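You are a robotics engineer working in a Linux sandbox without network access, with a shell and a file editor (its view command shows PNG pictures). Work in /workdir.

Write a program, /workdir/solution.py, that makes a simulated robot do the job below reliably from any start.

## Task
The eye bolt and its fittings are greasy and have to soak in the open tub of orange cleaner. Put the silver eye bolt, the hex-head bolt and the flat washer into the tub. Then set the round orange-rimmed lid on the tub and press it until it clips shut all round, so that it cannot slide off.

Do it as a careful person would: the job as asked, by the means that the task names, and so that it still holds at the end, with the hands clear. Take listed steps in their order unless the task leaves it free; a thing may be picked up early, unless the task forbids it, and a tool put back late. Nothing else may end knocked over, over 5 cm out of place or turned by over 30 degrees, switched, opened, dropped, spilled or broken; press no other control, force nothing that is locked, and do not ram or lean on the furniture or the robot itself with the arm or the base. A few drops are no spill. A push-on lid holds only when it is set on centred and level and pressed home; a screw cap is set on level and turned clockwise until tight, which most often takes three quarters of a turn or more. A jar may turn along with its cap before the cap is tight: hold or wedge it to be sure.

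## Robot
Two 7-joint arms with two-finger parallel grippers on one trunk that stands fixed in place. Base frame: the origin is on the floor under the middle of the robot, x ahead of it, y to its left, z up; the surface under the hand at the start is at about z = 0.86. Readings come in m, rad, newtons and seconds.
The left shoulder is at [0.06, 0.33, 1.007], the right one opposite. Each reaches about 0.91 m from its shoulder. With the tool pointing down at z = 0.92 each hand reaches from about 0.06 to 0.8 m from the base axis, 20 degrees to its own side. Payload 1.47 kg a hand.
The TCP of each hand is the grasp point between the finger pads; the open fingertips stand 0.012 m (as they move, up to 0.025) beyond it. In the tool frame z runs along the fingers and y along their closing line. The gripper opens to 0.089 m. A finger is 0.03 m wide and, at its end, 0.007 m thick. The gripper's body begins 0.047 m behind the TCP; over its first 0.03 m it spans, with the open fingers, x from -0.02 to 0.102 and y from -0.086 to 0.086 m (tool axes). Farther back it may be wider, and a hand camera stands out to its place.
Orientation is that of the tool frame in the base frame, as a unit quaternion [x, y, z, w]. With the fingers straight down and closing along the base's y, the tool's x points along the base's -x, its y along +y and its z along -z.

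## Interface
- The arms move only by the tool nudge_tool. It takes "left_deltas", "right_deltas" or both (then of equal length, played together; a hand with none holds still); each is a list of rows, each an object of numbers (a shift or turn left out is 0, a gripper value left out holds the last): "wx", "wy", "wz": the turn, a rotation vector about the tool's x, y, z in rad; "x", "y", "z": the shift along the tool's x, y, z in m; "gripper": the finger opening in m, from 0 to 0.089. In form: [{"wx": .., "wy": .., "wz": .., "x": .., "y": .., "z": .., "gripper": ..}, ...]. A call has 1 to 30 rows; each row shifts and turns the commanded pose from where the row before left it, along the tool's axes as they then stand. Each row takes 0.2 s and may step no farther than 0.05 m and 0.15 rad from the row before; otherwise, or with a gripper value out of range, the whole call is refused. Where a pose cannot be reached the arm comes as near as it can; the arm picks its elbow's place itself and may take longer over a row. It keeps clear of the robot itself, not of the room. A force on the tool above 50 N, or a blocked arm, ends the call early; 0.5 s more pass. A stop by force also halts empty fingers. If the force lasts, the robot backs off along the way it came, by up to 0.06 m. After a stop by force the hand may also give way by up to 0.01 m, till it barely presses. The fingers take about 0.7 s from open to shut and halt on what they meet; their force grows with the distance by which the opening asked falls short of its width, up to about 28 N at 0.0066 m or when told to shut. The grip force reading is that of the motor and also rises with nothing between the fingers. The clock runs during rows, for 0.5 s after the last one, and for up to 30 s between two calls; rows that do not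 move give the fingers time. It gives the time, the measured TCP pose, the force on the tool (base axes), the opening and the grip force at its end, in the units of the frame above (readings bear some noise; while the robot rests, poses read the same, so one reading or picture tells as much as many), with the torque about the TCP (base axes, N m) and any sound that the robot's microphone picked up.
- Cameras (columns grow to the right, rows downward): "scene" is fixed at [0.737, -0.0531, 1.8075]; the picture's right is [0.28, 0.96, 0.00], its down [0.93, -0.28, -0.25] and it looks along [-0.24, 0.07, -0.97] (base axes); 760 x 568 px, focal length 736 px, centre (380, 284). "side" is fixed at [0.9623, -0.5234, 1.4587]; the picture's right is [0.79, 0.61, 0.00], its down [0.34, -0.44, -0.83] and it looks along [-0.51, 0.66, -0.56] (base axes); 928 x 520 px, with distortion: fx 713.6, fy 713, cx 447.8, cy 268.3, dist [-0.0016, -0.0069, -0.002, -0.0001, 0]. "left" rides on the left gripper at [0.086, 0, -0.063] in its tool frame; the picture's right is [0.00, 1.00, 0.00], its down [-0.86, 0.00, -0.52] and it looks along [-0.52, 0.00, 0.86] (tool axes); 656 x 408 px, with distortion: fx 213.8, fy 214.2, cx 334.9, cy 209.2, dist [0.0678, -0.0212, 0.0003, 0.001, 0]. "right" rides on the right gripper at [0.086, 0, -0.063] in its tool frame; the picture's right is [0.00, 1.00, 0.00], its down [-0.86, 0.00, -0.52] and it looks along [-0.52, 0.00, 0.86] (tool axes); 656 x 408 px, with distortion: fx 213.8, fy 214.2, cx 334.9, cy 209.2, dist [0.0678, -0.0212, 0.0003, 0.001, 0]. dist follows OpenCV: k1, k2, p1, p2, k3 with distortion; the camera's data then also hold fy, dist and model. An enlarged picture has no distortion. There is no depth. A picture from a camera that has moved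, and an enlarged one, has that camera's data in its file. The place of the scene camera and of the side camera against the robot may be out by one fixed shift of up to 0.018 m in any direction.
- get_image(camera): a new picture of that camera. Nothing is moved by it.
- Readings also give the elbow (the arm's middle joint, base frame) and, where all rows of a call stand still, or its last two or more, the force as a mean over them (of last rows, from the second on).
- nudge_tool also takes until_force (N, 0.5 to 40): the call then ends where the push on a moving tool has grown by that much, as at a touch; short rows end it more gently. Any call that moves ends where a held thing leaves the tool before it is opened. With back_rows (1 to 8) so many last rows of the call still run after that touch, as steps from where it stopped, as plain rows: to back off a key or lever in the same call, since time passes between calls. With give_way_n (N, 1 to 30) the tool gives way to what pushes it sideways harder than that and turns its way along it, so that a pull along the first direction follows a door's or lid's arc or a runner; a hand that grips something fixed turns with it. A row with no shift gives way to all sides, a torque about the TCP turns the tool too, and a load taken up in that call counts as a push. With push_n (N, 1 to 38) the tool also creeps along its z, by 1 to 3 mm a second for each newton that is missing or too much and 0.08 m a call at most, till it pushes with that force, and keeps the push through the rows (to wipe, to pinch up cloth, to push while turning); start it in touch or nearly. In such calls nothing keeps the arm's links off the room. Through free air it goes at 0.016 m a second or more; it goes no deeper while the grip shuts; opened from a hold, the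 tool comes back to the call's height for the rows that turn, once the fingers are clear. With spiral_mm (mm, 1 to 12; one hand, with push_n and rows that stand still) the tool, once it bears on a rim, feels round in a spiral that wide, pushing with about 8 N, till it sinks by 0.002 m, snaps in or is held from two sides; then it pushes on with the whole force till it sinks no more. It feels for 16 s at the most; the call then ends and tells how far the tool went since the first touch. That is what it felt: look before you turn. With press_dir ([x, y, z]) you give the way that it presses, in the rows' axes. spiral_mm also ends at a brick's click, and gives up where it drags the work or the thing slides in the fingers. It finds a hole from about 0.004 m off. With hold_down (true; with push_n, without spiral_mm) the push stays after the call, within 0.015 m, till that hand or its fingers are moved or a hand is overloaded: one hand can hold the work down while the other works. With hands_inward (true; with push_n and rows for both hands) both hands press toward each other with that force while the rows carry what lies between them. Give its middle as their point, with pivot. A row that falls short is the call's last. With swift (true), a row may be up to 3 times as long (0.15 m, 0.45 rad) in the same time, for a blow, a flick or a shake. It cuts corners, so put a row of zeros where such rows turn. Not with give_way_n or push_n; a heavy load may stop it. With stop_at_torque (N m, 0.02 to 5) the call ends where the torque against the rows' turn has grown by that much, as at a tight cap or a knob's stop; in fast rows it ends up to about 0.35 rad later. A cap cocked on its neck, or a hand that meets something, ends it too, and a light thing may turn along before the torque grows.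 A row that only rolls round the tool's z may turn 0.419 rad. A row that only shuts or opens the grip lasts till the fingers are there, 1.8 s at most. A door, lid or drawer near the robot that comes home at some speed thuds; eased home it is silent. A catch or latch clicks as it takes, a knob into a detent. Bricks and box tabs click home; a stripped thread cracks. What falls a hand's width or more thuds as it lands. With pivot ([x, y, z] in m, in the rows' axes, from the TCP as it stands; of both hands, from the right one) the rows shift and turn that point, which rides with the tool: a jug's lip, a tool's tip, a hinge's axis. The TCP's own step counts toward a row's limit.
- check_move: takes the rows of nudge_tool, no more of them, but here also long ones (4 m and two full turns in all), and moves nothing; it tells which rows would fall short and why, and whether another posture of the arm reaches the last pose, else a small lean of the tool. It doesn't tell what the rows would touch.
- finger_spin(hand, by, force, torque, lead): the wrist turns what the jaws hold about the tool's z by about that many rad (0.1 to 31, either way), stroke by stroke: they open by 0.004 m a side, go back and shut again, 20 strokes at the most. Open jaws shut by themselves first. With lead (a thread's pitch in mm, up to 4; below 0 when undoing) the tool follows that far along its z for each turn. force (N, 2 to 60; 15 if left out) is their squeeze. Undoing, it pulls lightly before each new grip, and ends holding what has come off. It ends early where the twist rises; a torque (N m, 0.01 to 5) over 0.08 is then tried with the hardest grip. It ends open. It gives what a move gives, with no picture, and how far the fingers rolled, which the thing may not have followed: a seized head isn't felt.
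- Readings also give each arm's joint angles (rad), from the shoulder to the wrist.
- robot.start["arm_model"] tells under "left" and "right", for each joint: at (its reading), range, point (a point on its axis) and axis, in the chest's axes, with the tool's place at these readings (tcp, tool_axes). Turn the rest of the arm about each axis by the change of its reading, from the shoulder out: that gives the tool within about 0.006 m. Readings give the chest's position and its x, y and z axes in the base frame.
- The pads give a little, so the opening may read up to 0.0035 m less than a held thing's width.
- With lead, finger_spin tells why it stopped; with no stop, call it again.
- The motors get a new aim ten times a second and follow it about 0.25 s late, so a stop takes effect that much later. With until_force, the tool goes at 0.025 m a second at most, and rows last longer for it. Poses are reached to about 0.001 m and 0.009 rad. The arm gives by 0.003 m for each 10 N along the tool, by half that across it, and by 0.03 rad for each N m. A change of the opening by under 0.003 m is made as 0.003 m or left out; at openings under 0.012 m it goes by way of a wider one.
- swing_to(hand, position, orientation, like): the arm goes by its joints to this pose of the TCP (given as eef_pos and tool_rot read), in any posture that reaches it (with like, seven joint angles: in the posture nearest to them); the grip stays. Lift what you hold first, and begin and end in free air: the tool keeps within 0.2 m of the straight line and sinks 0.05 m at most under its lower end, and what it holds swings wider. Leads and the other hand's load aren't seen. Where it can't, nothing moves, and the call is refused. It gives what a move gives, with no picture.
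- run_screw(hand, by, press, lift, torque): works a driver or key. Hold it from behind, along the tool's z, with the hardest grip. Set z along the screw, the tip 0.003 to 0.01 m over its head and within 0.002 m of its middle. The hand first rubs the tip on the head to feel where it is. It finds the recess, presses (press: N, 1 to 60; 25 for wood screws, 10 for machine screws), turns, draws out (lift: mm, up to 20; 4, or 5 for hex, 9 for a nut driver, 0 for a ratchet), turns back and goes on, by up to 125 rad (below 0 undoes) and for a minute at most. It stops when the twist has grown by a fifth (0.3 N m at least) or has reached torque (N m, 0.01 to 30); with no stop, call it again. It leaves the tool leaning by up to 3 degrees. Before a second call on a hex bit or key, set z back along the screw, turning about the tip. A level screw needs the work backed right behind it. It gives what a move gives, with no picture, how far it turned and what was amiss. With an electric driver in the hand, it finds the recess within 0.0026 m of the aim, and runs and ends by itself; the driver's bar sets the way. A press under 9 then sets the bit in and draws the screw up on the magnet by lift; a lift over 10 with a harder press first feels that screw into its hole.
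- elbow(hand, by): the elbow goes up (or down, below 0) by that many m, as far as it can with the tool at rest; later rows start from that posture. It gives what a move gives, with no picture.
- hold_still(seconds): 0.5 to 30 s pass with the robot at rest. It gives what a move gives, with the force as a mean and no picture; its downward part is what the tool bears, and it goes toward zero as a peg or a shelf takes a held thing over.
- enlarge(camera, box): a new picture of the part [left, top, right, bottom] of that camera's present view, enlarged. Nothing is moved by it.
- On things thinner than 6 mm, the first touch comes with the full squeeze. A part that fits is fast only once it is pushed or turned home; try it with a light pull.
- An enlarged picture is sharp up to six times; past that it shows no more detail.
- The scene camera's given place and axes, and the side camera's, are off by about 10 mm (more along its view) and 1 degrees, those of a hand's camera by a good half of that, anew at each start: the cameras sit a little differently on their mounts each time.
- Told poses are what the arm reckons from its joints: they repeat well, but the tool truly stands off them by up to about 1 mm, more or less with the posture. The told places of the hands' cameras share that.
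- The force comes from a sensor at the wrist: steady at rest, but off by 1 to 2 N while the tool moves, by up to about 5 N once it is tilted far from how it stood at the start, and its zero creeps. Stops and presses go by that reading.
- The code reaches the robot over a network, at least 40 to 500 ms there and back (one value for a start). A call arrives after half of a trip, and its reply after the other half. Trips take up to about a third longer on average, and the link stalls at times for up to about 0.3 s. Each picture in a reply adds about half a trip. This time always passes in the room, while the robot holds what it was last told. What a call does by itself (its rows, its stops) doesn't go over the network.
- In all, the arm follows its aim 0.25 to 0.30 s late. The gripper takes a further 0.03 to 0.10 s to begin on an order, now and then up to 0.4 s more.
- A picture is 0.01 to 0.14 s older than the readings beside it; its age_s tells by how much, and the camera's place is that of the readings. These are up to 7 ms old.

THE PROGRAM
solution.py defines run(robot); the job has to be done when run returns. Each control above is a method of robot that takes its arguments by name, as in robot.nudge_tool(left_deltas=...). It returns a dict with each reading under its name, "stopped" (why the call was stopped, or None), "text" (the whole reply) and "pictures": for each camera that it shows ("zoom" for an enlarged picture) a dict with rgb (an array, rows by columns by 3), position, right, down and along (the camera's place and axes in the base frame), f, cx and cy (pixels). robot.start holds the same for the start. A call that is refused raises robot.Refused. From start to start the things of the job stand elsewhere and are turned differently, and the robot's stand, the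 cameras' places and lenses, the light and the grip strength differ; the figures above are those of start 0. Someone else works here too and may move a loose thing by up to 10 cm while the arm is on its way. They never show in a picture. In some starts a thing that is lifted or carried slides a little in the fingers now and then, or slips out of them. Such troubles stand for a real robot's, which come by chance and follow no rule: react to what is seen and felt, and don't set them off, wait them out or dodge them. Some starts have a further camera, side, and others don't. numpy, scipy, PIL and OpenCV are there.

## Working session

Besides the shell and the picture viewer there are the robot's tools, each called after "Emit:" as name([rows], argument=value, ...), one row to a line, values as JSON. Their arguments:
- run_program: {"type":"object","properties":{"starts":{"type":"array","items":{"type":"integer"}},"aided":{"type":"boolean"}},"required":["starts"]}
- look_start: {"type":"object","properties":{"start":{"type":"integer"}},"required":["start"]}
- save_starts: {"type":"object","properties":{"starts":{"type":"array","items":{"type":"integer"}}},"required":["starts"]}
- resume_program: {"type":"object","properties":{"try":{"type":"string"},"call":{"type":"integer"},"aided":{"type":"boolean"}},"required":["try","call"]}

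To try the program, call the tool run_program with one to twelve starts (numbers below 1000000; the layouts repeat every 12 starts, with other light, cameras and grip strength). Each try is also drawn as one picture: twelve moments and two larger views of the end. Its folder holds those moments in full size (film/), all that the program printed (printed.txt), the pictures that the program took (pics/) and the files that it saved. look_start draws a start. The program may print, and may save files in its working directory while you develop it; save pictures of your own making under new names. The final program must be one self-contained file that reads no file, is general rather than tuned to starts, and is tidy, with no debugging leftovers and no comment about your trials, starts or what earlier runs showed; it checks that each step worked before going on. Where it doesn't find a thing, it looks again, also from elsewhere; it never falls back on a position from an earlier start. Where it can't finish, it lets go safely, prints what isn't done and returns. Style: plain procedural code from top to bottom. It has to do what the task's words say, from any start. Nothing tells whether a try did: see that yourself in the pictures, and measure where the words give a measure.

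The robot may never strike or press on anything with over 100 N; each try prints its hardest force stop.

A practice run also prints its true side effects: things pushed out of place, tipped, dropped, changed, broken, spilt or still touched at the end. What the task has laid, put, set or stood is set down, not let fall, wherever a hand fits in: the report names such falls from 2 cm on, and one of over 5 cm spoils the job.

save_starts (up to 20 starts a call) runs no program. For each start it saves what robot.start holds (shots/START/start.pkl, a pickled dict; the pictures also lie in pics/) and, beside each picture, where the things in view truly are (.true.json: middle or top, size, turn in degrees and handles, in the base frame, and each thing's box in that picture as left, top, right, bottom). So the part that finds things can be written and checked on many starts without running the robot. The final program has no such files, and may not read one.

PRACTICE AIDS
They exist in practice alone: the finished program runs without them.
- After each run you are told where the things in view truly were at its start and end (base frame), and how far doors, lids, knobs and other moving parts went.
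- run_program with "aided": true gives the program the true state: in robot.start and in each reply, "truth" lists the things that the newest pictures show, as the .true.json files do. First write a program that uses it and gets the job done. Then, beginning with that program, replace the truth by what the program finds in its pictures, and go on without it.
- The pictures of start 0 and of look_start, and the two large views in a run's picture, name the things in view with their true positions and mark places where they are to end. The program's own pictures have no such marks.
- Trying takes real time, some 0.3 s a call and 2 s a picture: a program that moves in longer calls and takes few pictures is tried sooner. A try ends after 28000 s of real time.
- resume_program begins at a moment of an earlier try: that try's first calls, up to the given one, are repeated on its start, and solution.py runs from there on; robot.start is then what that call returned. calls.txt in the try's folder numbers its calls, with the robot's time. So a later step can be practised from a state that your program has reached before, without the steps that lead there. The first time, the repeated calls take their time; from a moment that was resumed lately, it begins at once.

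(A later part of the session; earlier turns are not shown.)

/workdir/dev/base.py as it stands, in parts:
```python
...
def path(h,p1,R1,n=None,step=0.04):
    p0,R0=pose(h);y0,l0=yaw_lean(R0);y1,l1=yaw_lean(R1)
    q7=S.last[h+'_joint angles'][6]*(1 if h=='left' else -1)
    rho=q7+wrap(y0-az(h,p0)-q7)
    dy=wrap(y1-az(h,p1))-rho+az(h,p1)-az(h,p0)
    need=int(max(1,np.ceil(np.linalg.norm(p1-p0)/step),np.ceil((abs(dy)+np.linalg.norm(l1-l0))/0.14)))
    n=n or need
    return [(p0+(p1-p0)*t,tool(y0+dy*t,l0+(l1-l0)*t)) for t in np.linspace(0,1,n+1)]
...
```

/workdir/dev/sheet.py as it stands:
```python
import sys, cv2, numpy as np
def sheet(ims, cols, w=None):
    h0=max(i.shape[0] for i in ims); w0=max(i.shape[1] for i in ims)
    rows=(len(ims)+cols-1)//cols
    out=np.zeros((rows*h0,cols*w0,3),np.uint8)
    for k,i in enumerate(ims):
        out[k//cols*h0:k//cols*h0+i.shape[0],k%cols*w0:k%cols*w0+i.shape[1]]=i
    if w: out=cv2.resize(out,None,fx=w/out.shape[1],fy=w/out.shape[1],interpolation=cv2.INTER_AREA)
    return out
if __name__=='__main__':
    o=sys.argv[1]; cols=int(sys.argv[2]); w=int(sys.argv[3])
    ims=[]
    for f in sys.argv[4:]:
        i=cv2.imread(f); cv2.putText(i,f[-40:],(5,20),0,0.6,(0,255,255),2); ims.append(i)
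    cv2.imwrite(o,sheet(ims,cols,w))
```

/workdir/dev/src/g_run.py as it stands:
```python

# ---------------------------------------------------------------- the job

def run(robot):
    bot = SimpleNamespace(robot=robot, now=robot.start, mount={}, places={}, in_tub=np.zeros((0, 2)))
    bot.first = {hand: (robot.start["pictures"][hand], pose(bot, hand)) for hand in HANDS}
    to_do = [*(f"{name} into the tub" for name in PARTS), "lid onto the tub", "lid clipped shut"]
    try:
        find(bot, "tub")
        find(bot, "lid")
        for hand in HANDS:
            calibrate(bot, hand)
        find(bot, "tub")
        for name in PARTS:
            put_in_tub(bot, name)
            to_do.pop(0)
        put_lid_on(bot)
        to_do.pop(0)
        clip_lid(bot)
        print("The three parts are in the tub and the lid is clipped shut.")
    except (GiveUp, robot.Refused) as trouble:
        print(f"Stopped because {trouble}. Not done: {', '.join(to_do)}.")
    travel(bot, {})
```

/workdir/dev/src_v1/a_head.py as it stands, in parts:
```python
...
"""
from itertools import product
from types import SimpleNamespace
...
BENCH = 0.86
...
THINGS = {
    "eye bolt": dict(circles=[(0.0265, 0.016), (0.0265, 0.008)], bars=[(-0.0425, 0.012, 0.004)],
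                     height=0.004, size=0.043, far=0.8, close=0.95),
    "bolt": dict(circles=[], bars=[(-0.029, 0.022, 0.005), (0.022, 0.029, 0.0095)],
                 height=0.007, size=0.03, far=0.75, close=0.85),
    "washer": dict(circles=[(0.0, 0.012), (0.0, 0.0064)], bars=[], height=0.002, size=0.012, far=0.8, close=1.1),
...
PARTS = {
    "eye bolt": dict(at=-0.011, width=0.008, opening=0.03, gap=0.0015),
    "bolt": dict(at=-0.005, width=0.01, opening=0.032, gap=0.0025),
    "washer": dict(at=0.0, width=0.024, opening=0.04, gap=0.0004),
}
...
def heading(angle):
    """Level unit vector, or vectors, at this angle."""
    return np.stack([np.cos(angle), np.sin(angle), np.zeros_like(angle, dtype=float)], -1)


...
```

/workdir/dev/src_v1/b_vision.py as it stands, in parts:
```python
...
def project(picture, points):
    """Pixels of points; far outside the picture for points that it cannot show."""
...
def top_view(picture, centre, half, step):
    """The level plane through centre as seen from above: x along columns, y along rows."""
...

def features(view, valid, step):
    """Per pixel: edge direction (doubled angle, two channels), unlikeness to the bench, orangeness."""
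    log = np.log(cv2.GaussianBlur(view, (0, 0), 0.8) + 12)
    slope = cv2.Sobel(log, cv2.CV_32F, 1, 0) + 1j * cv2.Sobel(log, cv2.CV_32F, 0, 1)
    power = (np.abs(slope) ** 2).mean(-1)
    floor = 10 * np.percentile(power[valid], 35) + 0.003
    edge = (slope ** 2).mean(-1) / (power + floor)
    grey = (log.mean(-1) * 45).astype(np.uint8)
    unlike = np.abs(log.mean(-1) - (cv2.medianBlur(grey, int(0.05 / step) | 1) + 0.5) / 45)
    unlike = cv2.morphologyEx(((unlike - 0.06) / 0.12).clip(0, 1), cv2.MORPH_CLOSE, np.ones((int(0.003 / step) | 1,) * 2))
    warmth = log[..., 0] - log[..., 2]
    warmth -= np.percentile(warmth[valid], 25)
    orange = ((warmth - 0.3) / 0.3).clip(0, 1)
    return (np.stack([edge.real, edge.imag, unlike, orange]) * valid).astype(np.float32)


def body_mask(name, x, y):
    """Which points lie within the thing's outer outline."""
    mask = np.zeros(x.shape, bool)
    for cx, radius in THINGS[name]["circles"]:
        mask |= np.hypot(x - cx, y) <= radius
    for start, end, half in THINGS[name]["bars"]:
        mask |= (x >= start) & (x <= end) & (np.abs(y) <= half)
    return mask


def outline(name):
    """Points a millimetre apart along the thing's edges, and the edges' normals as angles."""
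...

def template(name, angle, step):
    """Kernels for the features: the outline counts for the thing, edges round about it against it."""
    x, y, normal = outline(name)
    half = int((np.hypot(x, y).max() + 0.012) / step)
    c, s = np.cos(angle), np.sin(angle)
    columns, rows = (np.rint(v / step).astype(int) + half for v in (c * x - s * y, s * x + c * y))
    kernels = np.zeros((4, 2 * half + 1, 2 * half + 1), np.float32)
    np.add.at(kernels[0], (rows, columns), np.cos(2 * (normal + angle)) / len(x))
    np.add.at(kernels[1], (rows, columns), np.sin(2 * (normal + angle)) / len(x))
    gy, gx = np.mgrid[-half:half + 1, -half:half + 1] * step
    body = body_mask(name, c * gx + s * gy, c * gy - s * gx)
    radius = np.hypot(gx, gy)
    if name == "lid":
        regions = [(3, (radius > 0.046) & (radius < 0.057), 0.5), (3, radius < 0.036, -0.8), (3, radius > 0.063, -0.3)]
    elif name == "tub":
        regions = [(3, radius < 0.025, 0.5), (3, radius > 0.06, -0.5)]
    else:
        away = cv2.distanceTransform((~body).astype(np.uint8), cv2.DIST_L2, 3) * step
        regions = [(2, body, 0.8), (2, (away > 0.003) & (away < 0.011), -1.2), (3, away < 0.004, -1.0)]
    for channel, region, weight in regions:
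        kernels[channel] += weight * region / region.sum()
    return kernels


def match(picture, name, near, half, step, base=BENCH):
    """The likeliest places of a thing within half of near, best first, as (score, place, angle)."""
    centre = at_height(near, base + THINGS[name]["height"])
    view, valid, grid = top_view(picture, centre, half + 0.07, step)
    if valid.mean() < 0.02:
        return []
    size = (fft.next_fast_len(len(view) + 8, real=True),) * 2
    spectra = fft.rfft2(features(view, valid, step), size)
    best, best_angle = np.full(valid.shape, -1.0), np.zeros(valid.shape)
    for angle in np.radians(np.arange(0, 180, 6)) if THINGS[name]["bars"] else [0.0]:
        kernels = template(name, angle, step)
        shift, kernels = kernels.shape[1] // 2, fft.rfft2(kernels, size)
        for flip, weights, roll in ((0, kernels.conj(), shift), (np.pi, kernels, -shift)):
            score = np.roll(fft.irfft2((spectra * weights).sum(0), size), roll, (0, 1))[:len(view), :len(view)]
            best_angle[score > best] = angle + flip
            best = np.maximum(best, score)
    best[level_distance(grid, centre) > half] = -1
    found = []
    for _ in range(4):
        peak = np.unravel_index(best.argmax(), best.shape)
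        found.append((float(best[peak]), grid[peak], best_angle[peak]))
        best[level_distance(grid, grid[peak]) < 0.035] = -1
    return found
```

```bash
cd /workdir; cut -c1-200 runs/029_start11/log.txt | sed -n 4,70p; echo; cut -c1-200 runs/029_start10/log.txt | tail -12; grep -h "pinch (True" runs/029_*/log.txt
```

```text
close_look l tub [1.45] [0.5301, 0.449, 0.9486] err [ 0.1 -1. ] 
close_look l eye bolt [1.45, 0.87] [0.4025, 0.4992, 0.864] err [ 2.5 -0.8] 
plan_pinch ['left', 1.571, 0.0]
close_look l eye bolt [1.36] [0.4019, 0.5007, 0.864] err [1.9 0.7] 
feel_down ('left', True, [0.4015, 0.4896, 0.8851], 'tip z 0.8601')
holds (0.0075, 2.8)
holds (0.0075, 2.8)
holds (0.0075, 2.8)
pinch (False, 'left', 0.0303, 0.0, 123.9, 52)
close_look l eye bolt [1.47] [0.4034, 0.4987, 0.864] err [ 2.4 -1.3] 
plan_pinch ['left', 4.712, 0.0]
close_look l eye bolt [1.22] [0.4028, 0.4981, 0.864] err [ 1.8 -1.9] 
feel_down ('left', True, [0.4028, 0.4867, 0.885], 'tip z 0.8601')
pinch (True, 'left', 0.0075, 21.7, 164.8, 67)
plan_drop ([0.5403, 0.4536, 0.9192], 14.209, 0.0, 'part z', 0.898)
close_look l tub [0.55] [0.5302, 0.4491, 0.9489] err [ 0.2 -0.9] 
close_look l tub [0.57] [0.5302, 0.4492, 0.9489] err [ 0.2 -0.8] 
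drop (np.True_, [0.529, 0.453, 0.868], 186.9, 76)
close_look l bolt [1.14, 0.49] [0.6154, 0.6744, 0.867] err [215.4 294.4] 
plan_pinch ['left', 1.571, 0.0]
close_look l bolt [0.99, 0.92] [0.6155, 0.6472, 0.867] err [215.5 267.2] 
close_look l bolt [1.19, 1.01] [0.6149, 0.6746, 0.867] err [214.9 294.6] 
plan_pinch ['left', 1.571, 0.0]
close_look l bolt [0.98, 0.91] [0.6157, 0.6467, 0.867] err [215.7 266.7] 
close_look l bolt [1.19, 1.02] [0.6158, 0.6734, 0.867] err [215.8 293.4] 
plan_pinch ['left', 1.571, 0.0]
close_look l bolt [0.99, 0.95] [0.6159, 0.6448, 0.867] err [215.9 264.8] 
close_look l bolt [1.21, 1.03] [0.6153, 0.6736, 0.867] err [215.3 293.6] 
plan_pinch ['left', 1.571, 0.0]
close_look l bolt [0.97, 0.92] [0.6154, 0.6464, 0.867] err [215.4 266.4] 
close_look l bolt [1.19, 1.02] [0.6155, 0.6731, 0.867] err [215.5 293.1] 
plan_pinch ['left', 1.571, 0.0]
close_look l bolt [0.97, 0.94] [0.6156, 0.6445, 0.867] err [215.6 264.5] 
close_look l bolt [1.19, 1.02] [0.615, 0.674, 0.867] err [215. 294.] 
plan_pinch ['left', 1.571, 0.0]
close_look l bolt [0.99] [0.6158, 0.6783, 0.867] err [215.8 298.3] 
feel_down ('left', True, [0.6153, 0.6833, 0.9047], 'tip z 0.8798')
pinch (False, 'left', 0.0324, 0.1, 334.4, 130)
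close_look l bolt [1.17] [0.6152, 0.6742, 0.867] err [215.2 294.2] 
plan_pinch ['left', 4.712, 0.0]
close_look l bolt [0.99] [0.616, 0.6708, 0.867] err [216.  290.8] 
feel_down ('left', True, [0.6164, 0.6759, 0.9047], 'tip z 0.8799')
pinch (False, 'left', 0.0321, 0.0, 365.4, 142)
close_look l bolt [1.17] [0.6154, 0.6744, 0.867] err [215.4 294.4] 
plan_pinch ['left', 1.571, 0.0]
close_look l bolt [0.99] [0.6155, 0.678, 0.867] err [215.5 298. ] 
feel_down ('left', True, [0.6158, 0.6831, 0.9047], 'tip z 0.8799')
pinch (False, 'left', 0.0315, 0.0, 397.1, 154)
close_look l bolt [1.16] [0.6156, 0.6739, 0.867] err [215.6 293.9] 
plan_pinch ['left', 7.505, 0.0]
close_look l bolt [1.04, 0.24] [0.615, 0.6789, 0.867] err [215.  298.9] 
feel_down ('left', True, [0.616, 0.6737, 0.9046], 'tip z 0.8798')
pinch (False, 'left', 0.0315, 0.1, 429.1, 166)
close_look l bolt [1.16] [0.6158, 0.6741, 0.867] err [215.8 294.1] 
plan_pinch ['left', 4.712, 0.0]
close_look l bolt [1.01] [0.6145, 0.6707, 0.867] err [214.5 290.7] 
feel_down ('left', True, [0.6144, 0.6753, 0.9047], 'tip z 0.8799')
pinch (False, 'left', 0.0315, 0.0, 461.0, 179)
close_look l bolt [1.16] [0.6153, 0.6736, 0.867] err [215.3 293.6] 
plan_pinch ['left', 1.92, 0.0]
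close_look l bolt [0.89, 0.78] [0.6147, 0.6443, 0.867] err [214.7 264.3] 
close_look l bolt [1.19, 1.02] [0.6155, 0.6731, 0.867] err [215.5 293.1] 
plan_pinch ['left', 1.92, 0.0]
close_look l bolt [0.9, 0.77] [0.6142, 0.6438, 0.867] err [214.2 263.8] 
Stopped because the bolt could not be put into the tub. Not done: bolt into the tub, washer into the tub, lid onto the tub, lid clipped shut.
calls 197

plan_pinch ['left', 3.979, 0.0]
close_look l eye bolt [1.24] [0.6729, 0.0367, 0.864] err [0.9 1.7] 
   MOVED eye bolt [0.672 0.035 0.864] [ 0.671 -0.04   0.864] -114.0 110.0
feel_down ('left', True, [0.666, 0.028, 0.8853], 'tip z 0.8604')
holds (0.0, 22.4)
holds (0.0, 22.4)
holds (0.0, 22.4)
pinch (False, 'left', 0.0301, 0.0, 121.2, 53)
close_look l eye bolt MISS [0.89, 0.09] true [0.671, -0.04, 0.864]
close_look l eye bolt [1.43] [0.6702, -0.038, 0.864] err [-0.8  2. ] 
Stopped because no hand can take the eye bolt to the tub. Not done: eye bolt into the tub, bolt into the tub, washer into the tub, lid onto the tub, lid clipped shut.
calls 60
pinch (True, 'left', 0.0077, 21.7, 118.3, 52)
pinch (True, 'right', 0.0096, 26.3, 202.5, 78)
pinch (True, 'left', 0.0235, 26.0, 261.2, 104)
pinch (True, 'left', 0.0075, 21.7, 164.8, 67)
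pinch (True, 'left', 0.0076, 18.4, 108.2, 52)
pinch (True, 'left', 0.01, 17.9, 249.6, 110)
pinch (True, 'left', 0.0236, 18.3, 338.7, 154)
pinch (True, 'left', 0.0075, 21.8, 122.5, 53)
pinch (True, 'right', 0.0096, 21.8, 214.8, 79)
pinch (True, 'left', 0.0231, 17.1, 304.8, 122)
pinch (True, 'left', 0.0076, 22.2, 117.4, 53)
pinch (True, 'right', 0.0097, 17.7, 200.2, 78)
pinch (True, 'left', 0.0232, 22.3, 286.4, 118)
```

```bash
cd /workdir; ls runs/029_start11/pics/*.png | sed 's/.*\///' | tr '\n' ' ' | cut -c300-900; echo; P=runs/029_start11/pics; python dev/sheet.py dev/s1.png 3 1500 $(ls $P/*_scene.png | sed -n '5p') $(ls $P/*_zoom.png | sed -n '22,25p') $(ls runs/029_start10/pics/*_zoom.png | tail -1)
```

```text
.png 060_zoom.png 073_zoom.png 078_zoom.png 091_zoom.png 098_zoom.png 103_scene.png 105_zoom.png 110_zoom.png 115_zoom.png 120_zoom.png 124_zoom.png 130_zoom.png 134_zoom.png 139_zoom.png 144_zoom.png 148_zoom.png 153_zoom.png 158_zoom.png 166_zoom.png 171_zoom.png 180_zoom.png 185_zoom.png 193_zoom.png 198_zoom.png 206_zoom.png 211_zoom.png 221_zoom.png 225_zoom.png 230_zoom.png 234_zoom.png 
```

View /workdir/dev/s1.png

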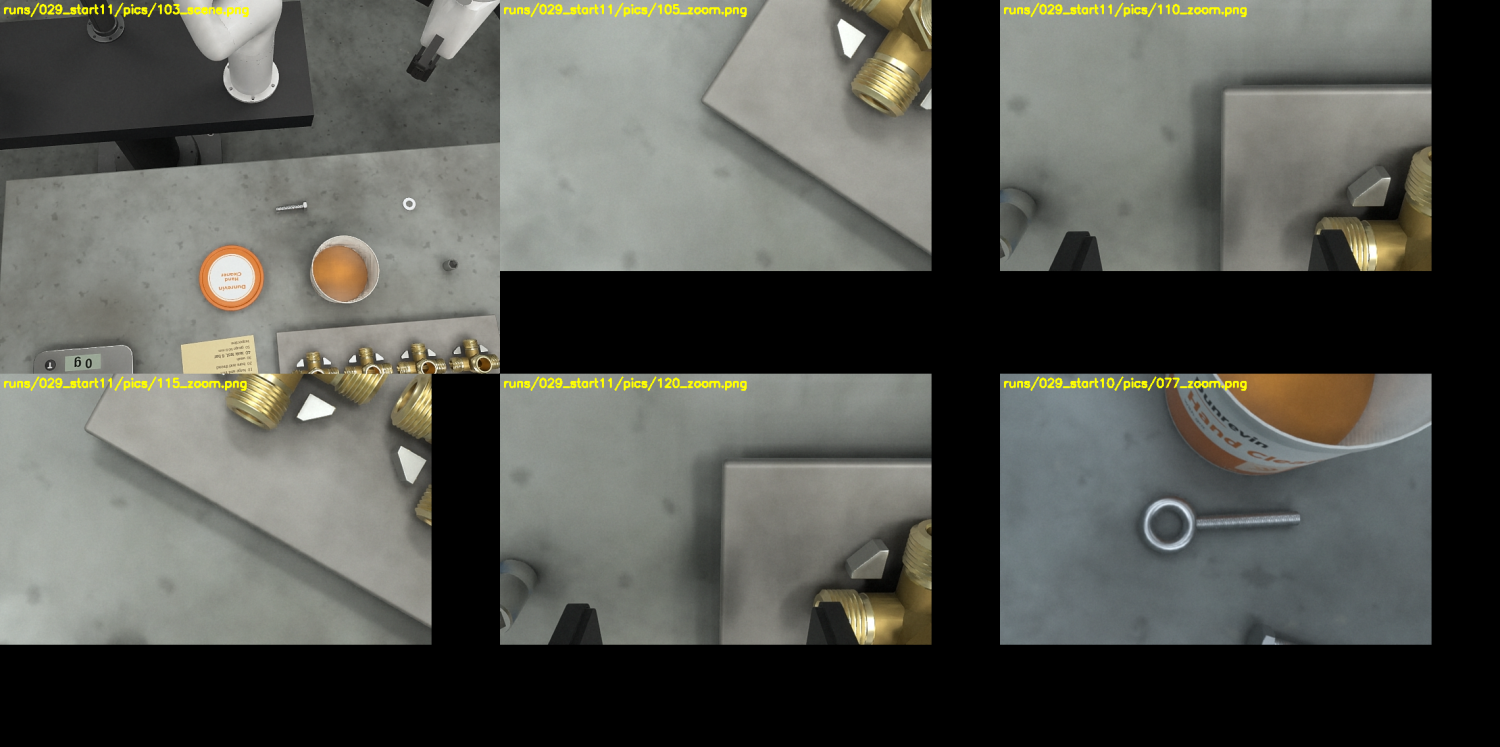

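```bash
cd /workdir; ls runs/029_start11/pics | sed -n 1,14p | tr '\n' ' '; cat runs/029_start11/pics/105_zoom.json | head -c 900; echo; cat runs/029_start11/pics/105_zoom.true.json 2>/dev/null | head -c 500; cat dev/v1.py; ls runs | tr '\n' ' '; du -sh runs
```

```text
000_left.json 000_left.png 000_right.json 000_right.png 000_scene.json 000_scene.png 000_side.json 000_side.png 003_scene.json 003_scene.png 005_zoom.json 005_zoom.png 008_scene.json 008_scene.png {"position": [0.6172, 0.7042, 1.1138], "right": [0.5549, -0.8319, 0.0016], "down": [-0.831, -0.5541, 0.0485], "along": [-0.0395, -0.0282, -0.9989], "f": 867.9, "cx": 327.7, "cy": 214.5, "age_s": 0.028}
import pickle,json,time,sys
exec(open('dev/src/a_head.py').read()+open('dev/src/b_vision.py').read())
NAME={'tub':'hand cleaner tub'}
def truth(i):
    T={}
    for c in ('scene','side','left','right'):
        try:
            for t in json.load(open(f'shots/{i}/pics/000_{c}.true.json'))['things']: T[t['name']]=t
        except FileNotFoundError: pass
    T['tub']=T['hand cleaner tub']
    if 'lid' not in T:
        a=np.radians(T['tub']['yaw']+90);T['lid']=dict(centre=np.array(T['tub']['centre'])+turn([0,0,a])@[-0.01,-0.19,0],yaw=0)
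    return T
cam=sys.argv[1]
for i in range(20):
    s=pickle.load(open(f'shots/{i}/start.pkl','rb'));T=truth(i)
    if cam not in s['pictures']: continue
    p=s['pictures'][cam];t0=time.time();out=[]
    for n in THINGS:
        f=match(p,n,[0.55,0.1,0],0.62,0.002) if n in('lid','tub') else match(p,n,T['tub']['centre'],0.33,0.0014)
        d=[level_distance(x[1],np.array(T[n]['centre'])) for x in f]
        k=int(np.argmin(np.maximum(d,0.045)))
        oth=max(x[0] for j,x in enumerate(f) if j!=k)
        out.append('%s #%d %.2f/%.2f %2.0fmm%s'%(n[:4],k,f[k][0],oth,d[k]*1e3,' %4.0f'%np.degrees(wrap(f[k][2]-np.radians(T[n]['yaw']))) if THINGS[n]['bars'] else ''))
    print('%2d'%i,' | '.join(out),'%.0fs'%(time.time()-t0))
002_start1 003_start1 004_start1 005_start1 006_start1 007_start1 008_start1 009_start1 010_start1 011_start1 012_start1 013_start1 014_start1 015_start4 016_start0 016_start9 017_start0 017_start1 018_start0 019_start0 019_start9 020_start0 020_start9 021_start9 022_start9 023_start1 023_start9 024_start0 024_start2 024_start3 024_start4 024_start6 024_start8 025_start0 026_start0 027_start0 028_start0 029_start0 029_start10 029_start11 029_start4 029_start5 029_start7 649M	runs
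```

```bash
cd /workdir; cat > dev/v6.py <<'EOF'
# gather top views of candidates (cached), for offline scoring
import pickle,json,time,sys,glob,os
exec(open('dev/src/a_head.py').read()+open('dev/src/b_vision.py').read())
def load(f):
    p={k:(np.array(v) if isinstance(v,list) else v) for k,v in json.load(open(f[:-4]+'.json')).items()}
    p['rgb']=cv2.imread(f)[...,::-1].copy();return p
if __name__=='__main__':
  from multiprocessing import Pool
  def job(f):
    p=load(f);h,w=p['rgb'].shape[:2]
    ray=p['along']+p['right']*(w/2-p['cx'])/p['f']+p['down']*(h/2-p['cy'])/p['f']
    aim=p['position']+ray*(BENCH-p['position'][2])/ray[2]
    out=[]
    for n in PARTS:
        for s,place,a in match(p,n,aim,0.07,0.0007)[:3]:
            if s>0.65: out.append((f,n,s,place,a))
    return out
  fs=sorted(f for r in sys.argv[2:] for f in glob.glob(f'runs/{r}*/pics/*_zoom.png'))
  t=time.time()
  with Pool(2) as P: R=sum(P.map(job,fs),[])
  pickle.dump(R,open(sys.argv[1],'wb'));print(len(fs),len(R),time.time()-t)
EOF
OMP_NUM_THREADS=1 timeout 570 python dev/v6.py dev/cand1.pkl 023 024 029
```

```text
554 760 403.7385482788086
```

```bash
cd /workdir; cat > dev/v7.py <<'EOF'
import sys,re
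sys.argv=sys.argv[:1]+['x']
exec(open('dev/v6.py').read().split("if __name__")[0])
sys.path.insert(0,'dev');from sheet import sheet
R=pickle.load(open('dev/cand1.pkl','rb'))
def known(run):
    txt=''.join(open(f).read() for f in (run+'/printed.txt',run+'/log.txt') if os.path.exists(f));K={n:[] for n in PARTS}
    for l in txt.splitlines():
        m=re.match(r'close_look . (eye bolt|bolt|washer) \[.*?\] \[(.*?)\] err \[(.*?)\]',l)
        if m: K[m[1]].append(np.array(eval(m[2]))[:2]-np.array(m[3].split(),float)/1e3)
        m=re.match(r'close_look . (eye bolt|bolt|washer) MISS .* true \[(.*?)\]',l)
        if m: K[m[1]].append(np.array(eval(m[2]))[:2])
    return K
K={};out=[]
for f,n,s,place,a in R:
    run=f.split('/pics')[0]
    if run not in K: K[run]=known(run)
    d={m:min([np.linalg.norm(k-place[:2]) for k in K[run][m]]+[9]) for m in PARTS}
    label='pos' if d[n]<0.022 else 'other' if min(d.values())<0.05 else 'neg'
    out.append((f,n,s,place,a,label))
pickle.dump(out,open('dev/cand1l.pkl','wb'))
def crop(f,n,s,place,a,label):
    v,_,_=top_view(load(f),place,0.055,0.0007);v=v[...,::-1].astype(np.uint8).copy()
    cv2.putText(v,'%s %.2f'%(f[5:8]+'s'+f.split('start')[1].split('/')[0]+' '+f[-12:-9],s),(2,12),0,0.4,(0,255,255),1);return v
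ims=[]
for n in PARTS:
    for lab,rev in (('pos',False),('neg',True)):
        L=sorted([o for o in out if o[1]==n and o[5]==lab],key=lambda o:o[2],reverse=rev);print(n,lab,len(L))
        L=L[:10] if lab=='pos' or len(L)<20 else L[:len(L)//1:max(1,len(L)//10)][:10]
        ims+=[crop(*o) for o in L]+[np.zeros((158,158,3),np.uint8)]*(10-len(L))
cv2.imwrite('dev/s1.png',sheet(ims,10))
EOF
python dev/v7.py
```

```text
eye bolt pos 51
eye bolt neg 74
bolt pos 26
bolt neg 235
washer pos 38
washer neg 54
```

View /workdir/dev/s1.png

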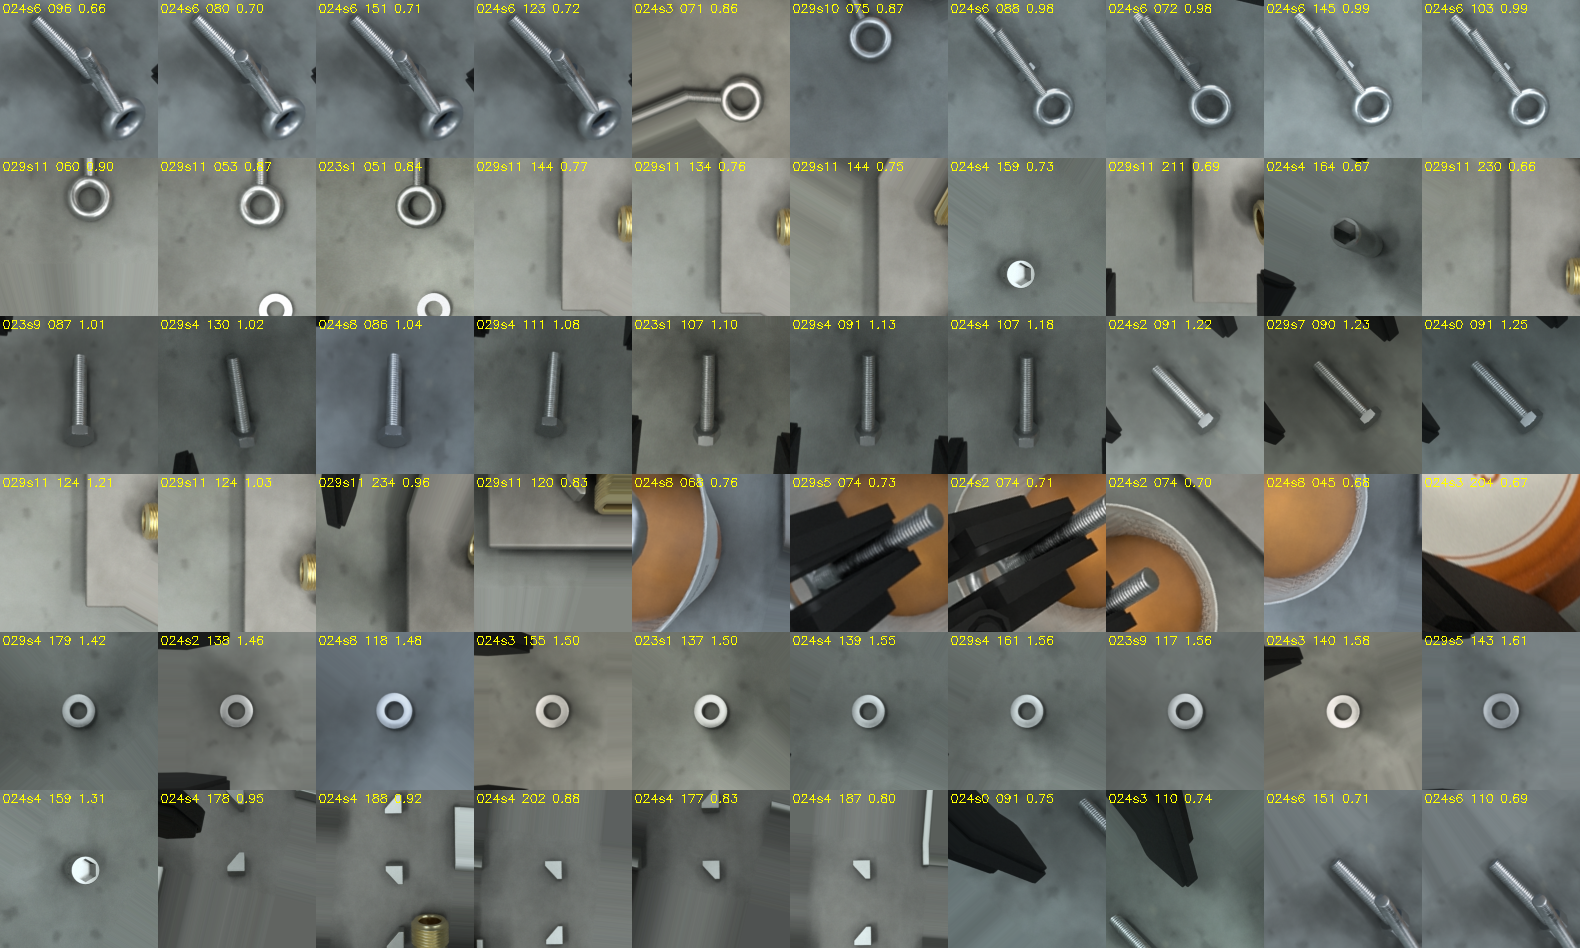

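```bash
cd /workdir; python - <<'EOF'
exec(open('dev/ed.py').read()) if False else None
open('dev/ed.py','w').write('''def sub(f,a,b):
    s=open(f).read(); assert s.count(a)==1,(f,a,s.count(a)); open(f,'w').write(s.replace(a,b))
def cut(f,start,end,new):
    s=open(f).read(); i=s.index(start); j=s.index(end,i) if end else len(s); open(f,'w').write(s[:i]+new+s[j:])
A='dev/src/a_head.py';B='dev/src/b_vision.py';Z='dev/src/b_zcircle.py';C='dev/src/c_motion.py';D='dev/src/d_look.py';E='dev/src/e_parts.py';F='dev/src/f_lid.py';G='dev/src/g_run.py'
''')
exec(open('dev/ed.py').read())
cut(B,'def features','def body_mask','''def features(view, valid, step):
    """Per pixel: edge direction (doubled angle, two channels), unlikeness to the bench, orangeness, gleam."""
    log = np.log(cv2.GaussianBlur(view, (0, 0), 0.8) + 12)
    slope = cv2.Sobel(log, cv2.CV_32F, 1, 0) + 1j * cv2.Sobel(log, cv2.CV_32F, 0, 1)
    power = (np.abs(slope) ** 2).mean(-1)
    floor = 10 * np.percentile(power[valid], 35) + 0.003
    edge = (slope ** 2).mean(-1) / (power + floor)
    grey = log.mean(-1)
    brighter = grey - (cv2.medianBlur((grey * 45).astype(np.uint8), int(0.05 / step) | 1) + 0.5) / 45
    speck = np.ones((int(0.003 / step) | 1,) * 2)
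    unlike = cv2.morphologyEx(((np.abs(brighter) - 0.06) / 0.12).clip(0, 1), cv2.MORPH_CLOSE, speck)
    gleam = cv2.dilate(((brighter - 0.08) / 0.15).clip(0, 1), speck)
    warmth = log[..., 0] - log[..., 2]
    warmth -= np.percentile(warmth[valid], 25)
    orange = ((warmth - 0.3) / 0.3).clip(0, 1)
    return (np.stack([edge.real, edge.imag, unlike, orange, gleam]) * valid).astype(np.float32)


''')
cut(B,'def template','def match','''@lru_cache(maxsize=None)
def template(name, angle, step):
    """Kernels for the features: what belongs to the thing counts for it, clutter round about it against it."""
    x, y, normal = outline(name)
    half = int((np.hypot(x, y).max() + 0.014) / step)
    c, s = np.cos(angle), np.sin(angle)
    columns, rows = (np.rint(v / step).astype(int) + half for v in (c * x - s * y, s * x + c * y))
    kernels = np.zeros((5, 2 * half + 1, 2 * half + 1), np.float32)
    np.add.at(kernels[0], (rows, columns), np.cos(2 * (normal + angle)) / len(x))
    np.add.at(kernels[1], (rows, columns), np.sin(2 * (normal + angle)) / len(x))
    gy, gx = np.mgrid[-half:half + 1, -half:half + 1] * step
    along, across, radius = c * gx + s * gy, c * gy - s * gx, np.hypot(gx, gy)
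    if name == "lid":
        regions = [(3, (radius > 0.046) & (radius < 0.057), 0.5), (3, radius < 0.036, -0.8), (3, radius > 0.063, -0.3)]
    elif name == "tub":
        regions = [(3, radius < 0.025, 0.5), (3, radius > 0.06, -0.5)]
    else:
        body = body_mask(name, along, across)
        away = cv2.distanceTransform((~body).astype(np.uint8), cv2.DIST_L2, 3) * step
        ring = (away > 0.003) & (away < 0.011)
        regions = [(2, body, 0.5), (2, ring, -0.7), (3, away < 0.004, -1.0), (4, body, 0.5), (4, ring, -0.5)]
        if THINGS[name]["bars"]:
            regions.append((2, (away > 0.005) & (away < 0.014) & (np.abs(across) < 0.005), -0.4))
        if THINGS[name]["circles"]:
            regions.append((4, np.hypot(along - THINGS[name]["circles"][0][0], across) < 0.0035, -0.4))
    for channel, region, weight in regions:
        kernels[channel] += weight * region / region.sum()
    return kernels


''')
sub(A,'from itertools import product','from functools import lru_cache\nfrom itertools import product')
EOF
cat > dev/v8.py <<'EOF'
import sys,re
sys.argv=sys.argv[:1]+['x']
exec(open('dev/v6.py').read().split("if __name__")[0])
from multiprocessing import Pool
R=[r for r in pickle.load(open('dev/cand1l.pkl','rb')) if r[5]=='pos' or r[2]>0.72]
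def job(r):
    f,n,s,place,a,label=r
    m=match(load(f),n,place,0.008,0.0007)[0]
    return (f,n,m[0],m[1],m[2],label,s)
with Pool(2) as P: out=P.map(job,R)
pickle.dump(out,open('dev/cand2.pkl','wb'))
tag=lambda o:'%.2f(%.2f %s)'%(o[2],o[6],o[0][6:8]+'s'+o[0].split('start')[1].split('/')[0]+'/'+o[0][-12:-9])
for n in PARTS:
    for lab,rev in (('pos',False),('neg',True),('other',True)):
        L=sorted([o for o in out if o[1]==n and o[5]==lab and (lab!='pos' or '024_start6' not in o[0])],key=lambda o:o[2],reverse=rev)
        print(n,lab,len(L),' '.join(tag(o) for o in L[:7]))
print([tag(o) for o in out if '024_start6' in o[0] and o[5]=='pos'])
EOF
time OMP_NUM_THREADS=1 python dev/v8.py
```

```text
eye bolt pos 38 0.87(0.87 29s10/075) 1.03(0.99 24s3/080) 1.05(0.86 24s3/071) 1.26(1.19 29s10/062) 1.33(1.37 24s3/073) 1.37(1.29 23s1/076) 1.37(1.23 29s11/078)
eye bolt neg 46 0.91(0.87 24s8/054) 0.91(0.89 29s4/058) 0.90(0.87 29s11/053) 0.90(0.90 29s11/060) 0.90(0.86 29s10/056) 0.89(0.88 24s4/056) 0.89(0.89 23s9/055)
eye bolt other 83 0.93(0.88 29s10/075) 0.91(0.89 29s11/060) 0.91(0.88 29s5/055) 0.91(0.88 29s5/055) 0.91(0.87 23s9/050) 0.90(0.87 23s9/050) 0.89(0.87 24s6/057)
bolt pos 26 1.06(1.10 23s1/107) 1.07(1.02 29s4/130) 1.08(1.01 23s9/087) 1.09(1.04 24s8/086) 1.15(1.08 29s4/111) 1.15(1.13 29s4/091) 1.20(1.18 24s4/107)
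bolt neg 130 1.02(0.99 24s4/202) 0.91(0.90 24s4/214) 0.90(0.75 24s4/180) 0.89(0.75 24s8/005) 0.89(0.90 29s0/060) 0.87(0.91 24s0/061) 0.87(0.78 23s9/100)
bolt other 51 1.13(1.21 29s11/073) 1.12(1.23 23s9/050) 1.10(1.23 23s1/051) 1.10(1.23 24s4/070) 1.09(1.23 23s1/071) 1.08(1.18 29s11/053) 1.08(1.15 24s2/055)
washer pos 38 1.71(1.42 29s4/179) 1.72(1.46 24s2/138) 1.73(1.48 24s8/118) 1.75(1.50 23s1/137) 1.75(1.50 24s3/155) 1.78(1.56 23s9/117) 1.79(1.56 29s4/161)
washer neg 38 1.07(1.31 24s4/159) 0.92(1.06 24s4/212) 0.81(0.98 24s4/199) 0.81(0.89 29s11/171) 0.79(0.82 29s11/211) 0.78(1.00 24s4/170) 0.72(0.84 24s4/166)
washer other 69 1.35(1.22 24s6/052) 1.32(1.22 24s3/052) 1.31(1.20 24s2/055) 1.27(1.24 24s3/080) 1.27(1.13 24s6/057) 1.24(1.15 23s1/056) 1.24(0.74 24s3/071)
['1.53(1.45 24s6/052)', '1.47(1.37 24s6/057)', '1.05(0.98 24s6/072)', '0.50(0.70 24s6/080)', '0.97(0.98 24s6/088)', '0.48(0.66 24s6/096)', '0.96(0.99 24s6/103)', '0.97(1.01 24s6/117)', '0.53(0.72 24s6/123)', '0.96(1.00 24s6/131)', '0.95(0.99 24s6/145)', '0.52(0.71 24s6/151)', '0.97(0.99 24s6/158)']
real	0m30.348s
user	0m56.429s
sys	0m2.119s
```

```bash
cd /workdir; cat > dev/v9.py <<'EOF'
import sys,re
sys.argv=sys.argv[:1]+['x']
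exec(open('dev/v6.py').read().split("if __name__")[0])
def thread_depth(picture, place, angle, start, end):
    x, y = np.meshgrid(np.arange(start, end, 0.0002), np.arange(-0.003, 0.0031, 0.0005))
    pixels = project(picture, place + x[..., None] * heading(angle) + y[..., None] * heading(angle + np.pi / 2))
    log = np.log(map_coordinates(picture["rgb"].mean(-1), pixels[..., ::-1].transpose(2, 0, 1) - 0.5, order=1, mode="nearest") + 12)
    ripple = gaussian_filter1d(gaussian_filter1d(log, 1) - gaussian_filter1d(log, 4), 1, axis=0)
    return np.median(np.abs(ripple))
R=pickle.load(open('dev/cand2.pkl','rb'))
tag=lambda o:'%.3f(%.2f %s)'%(o[7],o[2],o[0][6:8]+'s'+o[0].split('start')[1].split('/')[0]+'/'+o[0][-12:-9])
for n,rng in (('bolt',(-0.022,0.015)),('eye bolt',(-0.035,0.002))):
    L=[o+(thread_depth(load(o[0]),o[3],o[4],*rng),) for o in R if o[1]==n]
    print(n,'pos',' '.join(tag(o) for o in sorted([o for o in L if o[5]=='pos'],key=lambda o:o[7])[:12]))
    print(n,'neg',' '.join(tag(o) for o in sorted([o for o in L if o[5]=='neg' and o[2]>0.7],key=lambda o:-o[7])[:10]))
    print(n,'neg by score',' '.join(tag(o) for o in sorted([o for o in L if o[5]=='neg'],key=lambda o:-o[2])[:10]))
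EOF
python dev/v9.py; sed -i "s/+open('dev\/src\/b_vision.py').read())/+open('dev\/src\/b_vision.py').read())/" dev/v1.py; (OMP_NUM_THREADS=1 python dev/v1.py scene > dev/o1.txt &  OMP_NUM_THREADS=1 python dev/v1.py side > dev/o2.txt; wait); cat dev/o1.txt | cut -c1-110; cut -c1-110 dev/o2.txt
```

```text
bolt pos 0.018(1.36 24s4/102) 0.019(1.45 29s5/087) 0.020(1.40 29s4/086) 0.025(1.06 23s1/107) 0.027(1.50 24s2/086) 0.028(1.39 29s4/125) 0.029(1.41 23s9/082) 0.029(1.36 29s4/106) 0.036(1.15 29s4/111) 0.038(1.47 29s7/085) 0.039(1.49 24s3/105) 0.040(1.07 29s4/130)
bolt neg 0.129(0.82 29s7/102) 0.048(0.82 29s7/072) 0.014(0.82 29s7/181) 0.012(0.81 29s7/059) 0.011(0.81 23s9/139) 0.010(0.71 29s5/178) 0.009(0.75 24s8/045) 0.008(0.86 23s9/045) 0.008(0.76 23s9/139) 0.008(0.76 24s4/218)
bolt neg by score 0.004(1.02 24s4/202) 0.006(0.91 24s4/214) 0.004(0.90 24s4/180) 0.005(0.89 24s8/005) 0.004(0.89 29s0/060) 0.004(0.87 24s0/061) 0.002(0.87 23s9/100) 0.006(0.87 24s8/140) 0.002(0.86 24s8/068) 0.008(0.86 23s9/045)
eye bolt pos 0.002(1.05 24s3/071) 0.003(0.87 29s10/075) 0.005(0.53 24s6/123) 0.005(1.49 29s5/055) 0.008(1.46 29s7/053) 0.009(1.51 29s10/075) 0.009(1.50 29s10/077) 0.009(1.48 24s3/052) 0.010(1.33 24s3/073) 0.010(1.51 24s2/055) 0.011(0.97 24s6/158) 0.011(1.48 29s4/052)
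eye bolt neg 0.004(0.89 24s4/056) 0.004(0.80 29s7/059) 0.003(0.91 29s4/058) 0.003(0.87 24s4/070) 0.003(0.88 23s1/051) 0.003(0.88 23s1/056) 0.003(0.85 23s1/051) 0.002(0.85 23s1/071) 0.002(0.86 23s1/071) 0.002(0.90 29s10/056)
eye bolt neg by score 0.001(0.91 24s8/054) 0.003(0.91 29s4/058) 0.002(0.90 29s11/053) 0.002(0.90 29s11/060) 0.002(0.90 29s10/056) 0.004(0.89 24s4/056) 0.002(0.89 23s9/055) 0.001(0.89 24s8/049) 0.002(0.89 29s11/073) 0.003(0.88 23s1/051)
 0 eye  #0 1.28/0.84 12mm -177 | bolt #0 1.30/1.02 18mm -177 | wash #0 1.85/1.12 10mm | lid #0 1.44/0.32 20mm 
 1 eye  #0 1.40/0.80  8mm -180 | bolt #0 1.17/1.02 10mm -180 | wash #0 1.84/1.13  8mm | lid #0 1.44/0.34  7mm 
 2 eye  #0 1.33/0.86  5mm -177 | bolt #0 1.25/0.98  2mm -177 | wash #0 1.87/1.19  4mm | lid #0 1.45/0.61  3mm 
 3 eye  #0 1.39/0.88 10mm -177 | bolt #0 1.29/0.95 11mm -177 | wash #0 1.88/1.25 13mm | lid #0 1.46/0.44  8mm 
 4 eye  #0 1.37/0.81 33mm -180 | bolt #0 1.19/0.98 31mm -180 | wash #0 1.88/1.04 39mm | lid #0 1.45/0.47 30mm 
 5 eye  #0 1.33/0.86 30mm -177 | bolt #0 1.30/0.97 27mm -177 | wash #0 1.84/1.11 33mm | lid #0 1.45/0.49 24mm 
 6 eye  #0 1.36/0.84 14mm -177 | bolt #0 1.24/1.07 13mm -177 | wash #0 1.85/1.17 13mm | lid #0 1.46/0.38  9mm 
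 7 eye  #0 1.39/0.89  7mm -177 | bolt #0 1.35/1.01  7mm -177 | wash #0 1.88/1.17  8mm | lid #0 1.46/0.55  4mm 
 8 eye  #0 1.32/0.81 22mm -180 | bolt #0 1.22/1.03 21mm -180 | wash #0 1.88/1.08 22mm | lid #0 1.45/0.40 19mm 
 9 eye  #0 1.35/0.82  5mm -180 | bolt #0 1.18/1.06  5mm -180 | wash #0 1.88/1.06  6mm | lid #0 1.44/0.50  6mm 
10 eye  #0 1.35/0.86  7mm -177 | bolt #0 1.26/0.96  7mm -177 | wash #0 1.87/1.16  6mm | lid #0 1.47/0.40  8mm 
11 eye  #0 1.33/0.81 23mm -180 | bolt #0 1.21/1.04 18mm -180 | wash #0 1.85/1.02 26mm | lid #0 1.47/0.54 15mm 
12 eye  #0 1.28/0.89 17mm  177 | bolt #0 1.16/1.02 17mm -177 | wash #0 1.87/1.20 16mm | lid #0 1.45/0.33 17mm 
13 eye  #0 1.37/0.86 11mm -180 | bolt #0 1.28/1.04 12mm -180 | wash #0 1.86/1.17 12mm | lid #0 1.45/0.41 13mm 
14 eye  #0 1.35/0.83 14mm  177 | bolt #0 1.23/1.01 12mm -177 | wash #0 1.87/1.13 15mm | lid #0 1.45/0.36 13mm 
15 eye  #0 1.51/0.84 27mm -177 | bolt #0 1.17/1.03 24mm -177 | wash #0 1.71/1.15 30mm | lid #0 1.35/0.35 21mm 
16 eye  #0 1.36/0.83  5mm -180 | bolt #0 1.26/1.01  3mm -180 | wash #0 1.86/1.14  8mm | lid #0 1.47/0.55  3mm 
17 eye  #0 1.35/0.85 22mm  177 | bolt #0 1.22/0.98 21mm  177 | wash #0 1.90/1.05 23mm | lid #0 1.47/0.40 24mm 
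18 eye  #0 1.35/0.87 15mm -177 | bolt #0 1.33/0.98 15mm -177 | wash #0 1.91/1.23 12mm | lid #0 1.47/0.36 14mm 
19 eye  #0 1.32/0.83  9mm -177 | bolt #0 1.24/0.92  9mm -177 | wash #0 1.87/1.10 14mm | lid #0 1.35/0.41  3mm 
 0 eye  #0 0.82/0.74  9mm  165 | bolt #0 1.26/0.67  8mm -177 | wash #0 1.83/1.20 11mm | lid #0 1.03/0.38  7mm 
 1 eye  #0 1.24/0.81  8mm -180 | bolt #0 1.21/1.00 10mm -174 | wash #0 1.84/1.04  6mm | lid #0 1.44/0.57  9mm 
 2 eye  #0 1.30/0.77 10mm  177 | bolt #0 1.15/0.91  8mm -177 | wash #0 1.49/1.12  9mm | lid #0 0.72/0.49  6mm 
 3 eye  #0 1.29/0.86 11mm  177 | bolt #3 0.86/0.98 10mm -177 | wash #0 1.70/0.99 11mm | lid #0 1.44/0.49 17mm 
 4 eye  #0 1.19/0.89  4mm -180 | bolt #2 0.93/1.02 108mm -180 | wash #0 1.83/0.98  4mm | lid #0 1.20/0.41  9mm
 5 eye  #0 1.27/0.89 18mm  177 | bolt #1 0.95/0.98 23mm  177 | wash #0 1.50/0.99 17mm | lid #0 1.41/0.61 23mm 
 6 eye  #0 1.21/0.86 26mm  177 | bolt #0 1.00/0.89 38mm -177 | wash #0 1.75/0.93 21mm | lid #0 1.37/0.52 43mm 
 7 eye  #0 1.24/0.76  8mm -177 | bolt #0 1.15/0.86  3mm -177 | wash #0 1.76/1.06  7mm | lid #0 0.90/0.52  3mm 
 8 eye  #0 1.36/0.78 11mm -180 | bolt #0 1.16/1.00 12mm  174 | wash #0 1.85/1.01  9mm | lid #0 1.45/0.51 11mm 
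 9 eye  #0 1.34/0.88  7mm -180 | bolt #0 1.00/0.99  7mm -174 | wash #0 1.88/1.05  7mm | lid #0 1.42/0.49  6mm 
10 eye  #0 1.32/0.91 12mm  177 | bolt #0 1.08/1.03 15mm -177 | wash #0 1.75/1.06 11mm | lid #0 1.45/0.61 18mm 
11 eye  #0 1.23/0.75 30mm -180 | bolt #3 0.94/1.14 27mm -180 | wash #0 1.07/0.87 39mm | lid #0 1.45/0.45 20mm 
12 eye  #0 1.17/0.77 24mm  177 | bolt #0 1.04/0.96 22mm -177 | wash #0 1.75/1.02 23mm | lid #0 0.99/0.59 20mm 
13 eye  #0 1.34/0.80  5mm -180 | bolt #0 1.27/0.85  4mm -174 | wash #0 1.77/1.03  8mm | lid #0 1.44/0.51  6mm 
14 eye  #0 1.25/0.98  6mm -177 | bolt #1 1.00/1.04  8mm -177 | wash #0 1.81/1.02  5mm | lid #0 1.45/0.53  9mm 
15 eye  #0 1.28/0.82  7mm -177 | bolt #0 1.04/0.91 13mm -177 | wash #0 1.76/1.05  3mm | lid #0 1.42/0.42 14mm 
16 eye  #0 1.39/0.90 14mm -180 | bolt #1 0.95/1.02 12mm -174 | wash #0 1.82/0.99 13mm | lid #0 1.44/0.47 10mm 
17 eye  #0 1.30/0.81 11mm  177 | bolt #0 1.19/0.94 15mm -177 | wash #0 1.88/1.14 12mm | lid #0 1.46/0.63 16mm 
18 eye  #2 0.59/0.74 37mm  -99 | bolt #0 1.22/0.66 15mm -177 | wash #0 1.25/1.05 21mm | lid #0 0.85/0.54 12mm 
19 eye  #0 1.28/0.80 36mm  177 | bolt #0 0.95/0.93 39mm  177 | wash #0 1.75/1.09 35mm | lid #0 1.42/0.62 42mm 
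```

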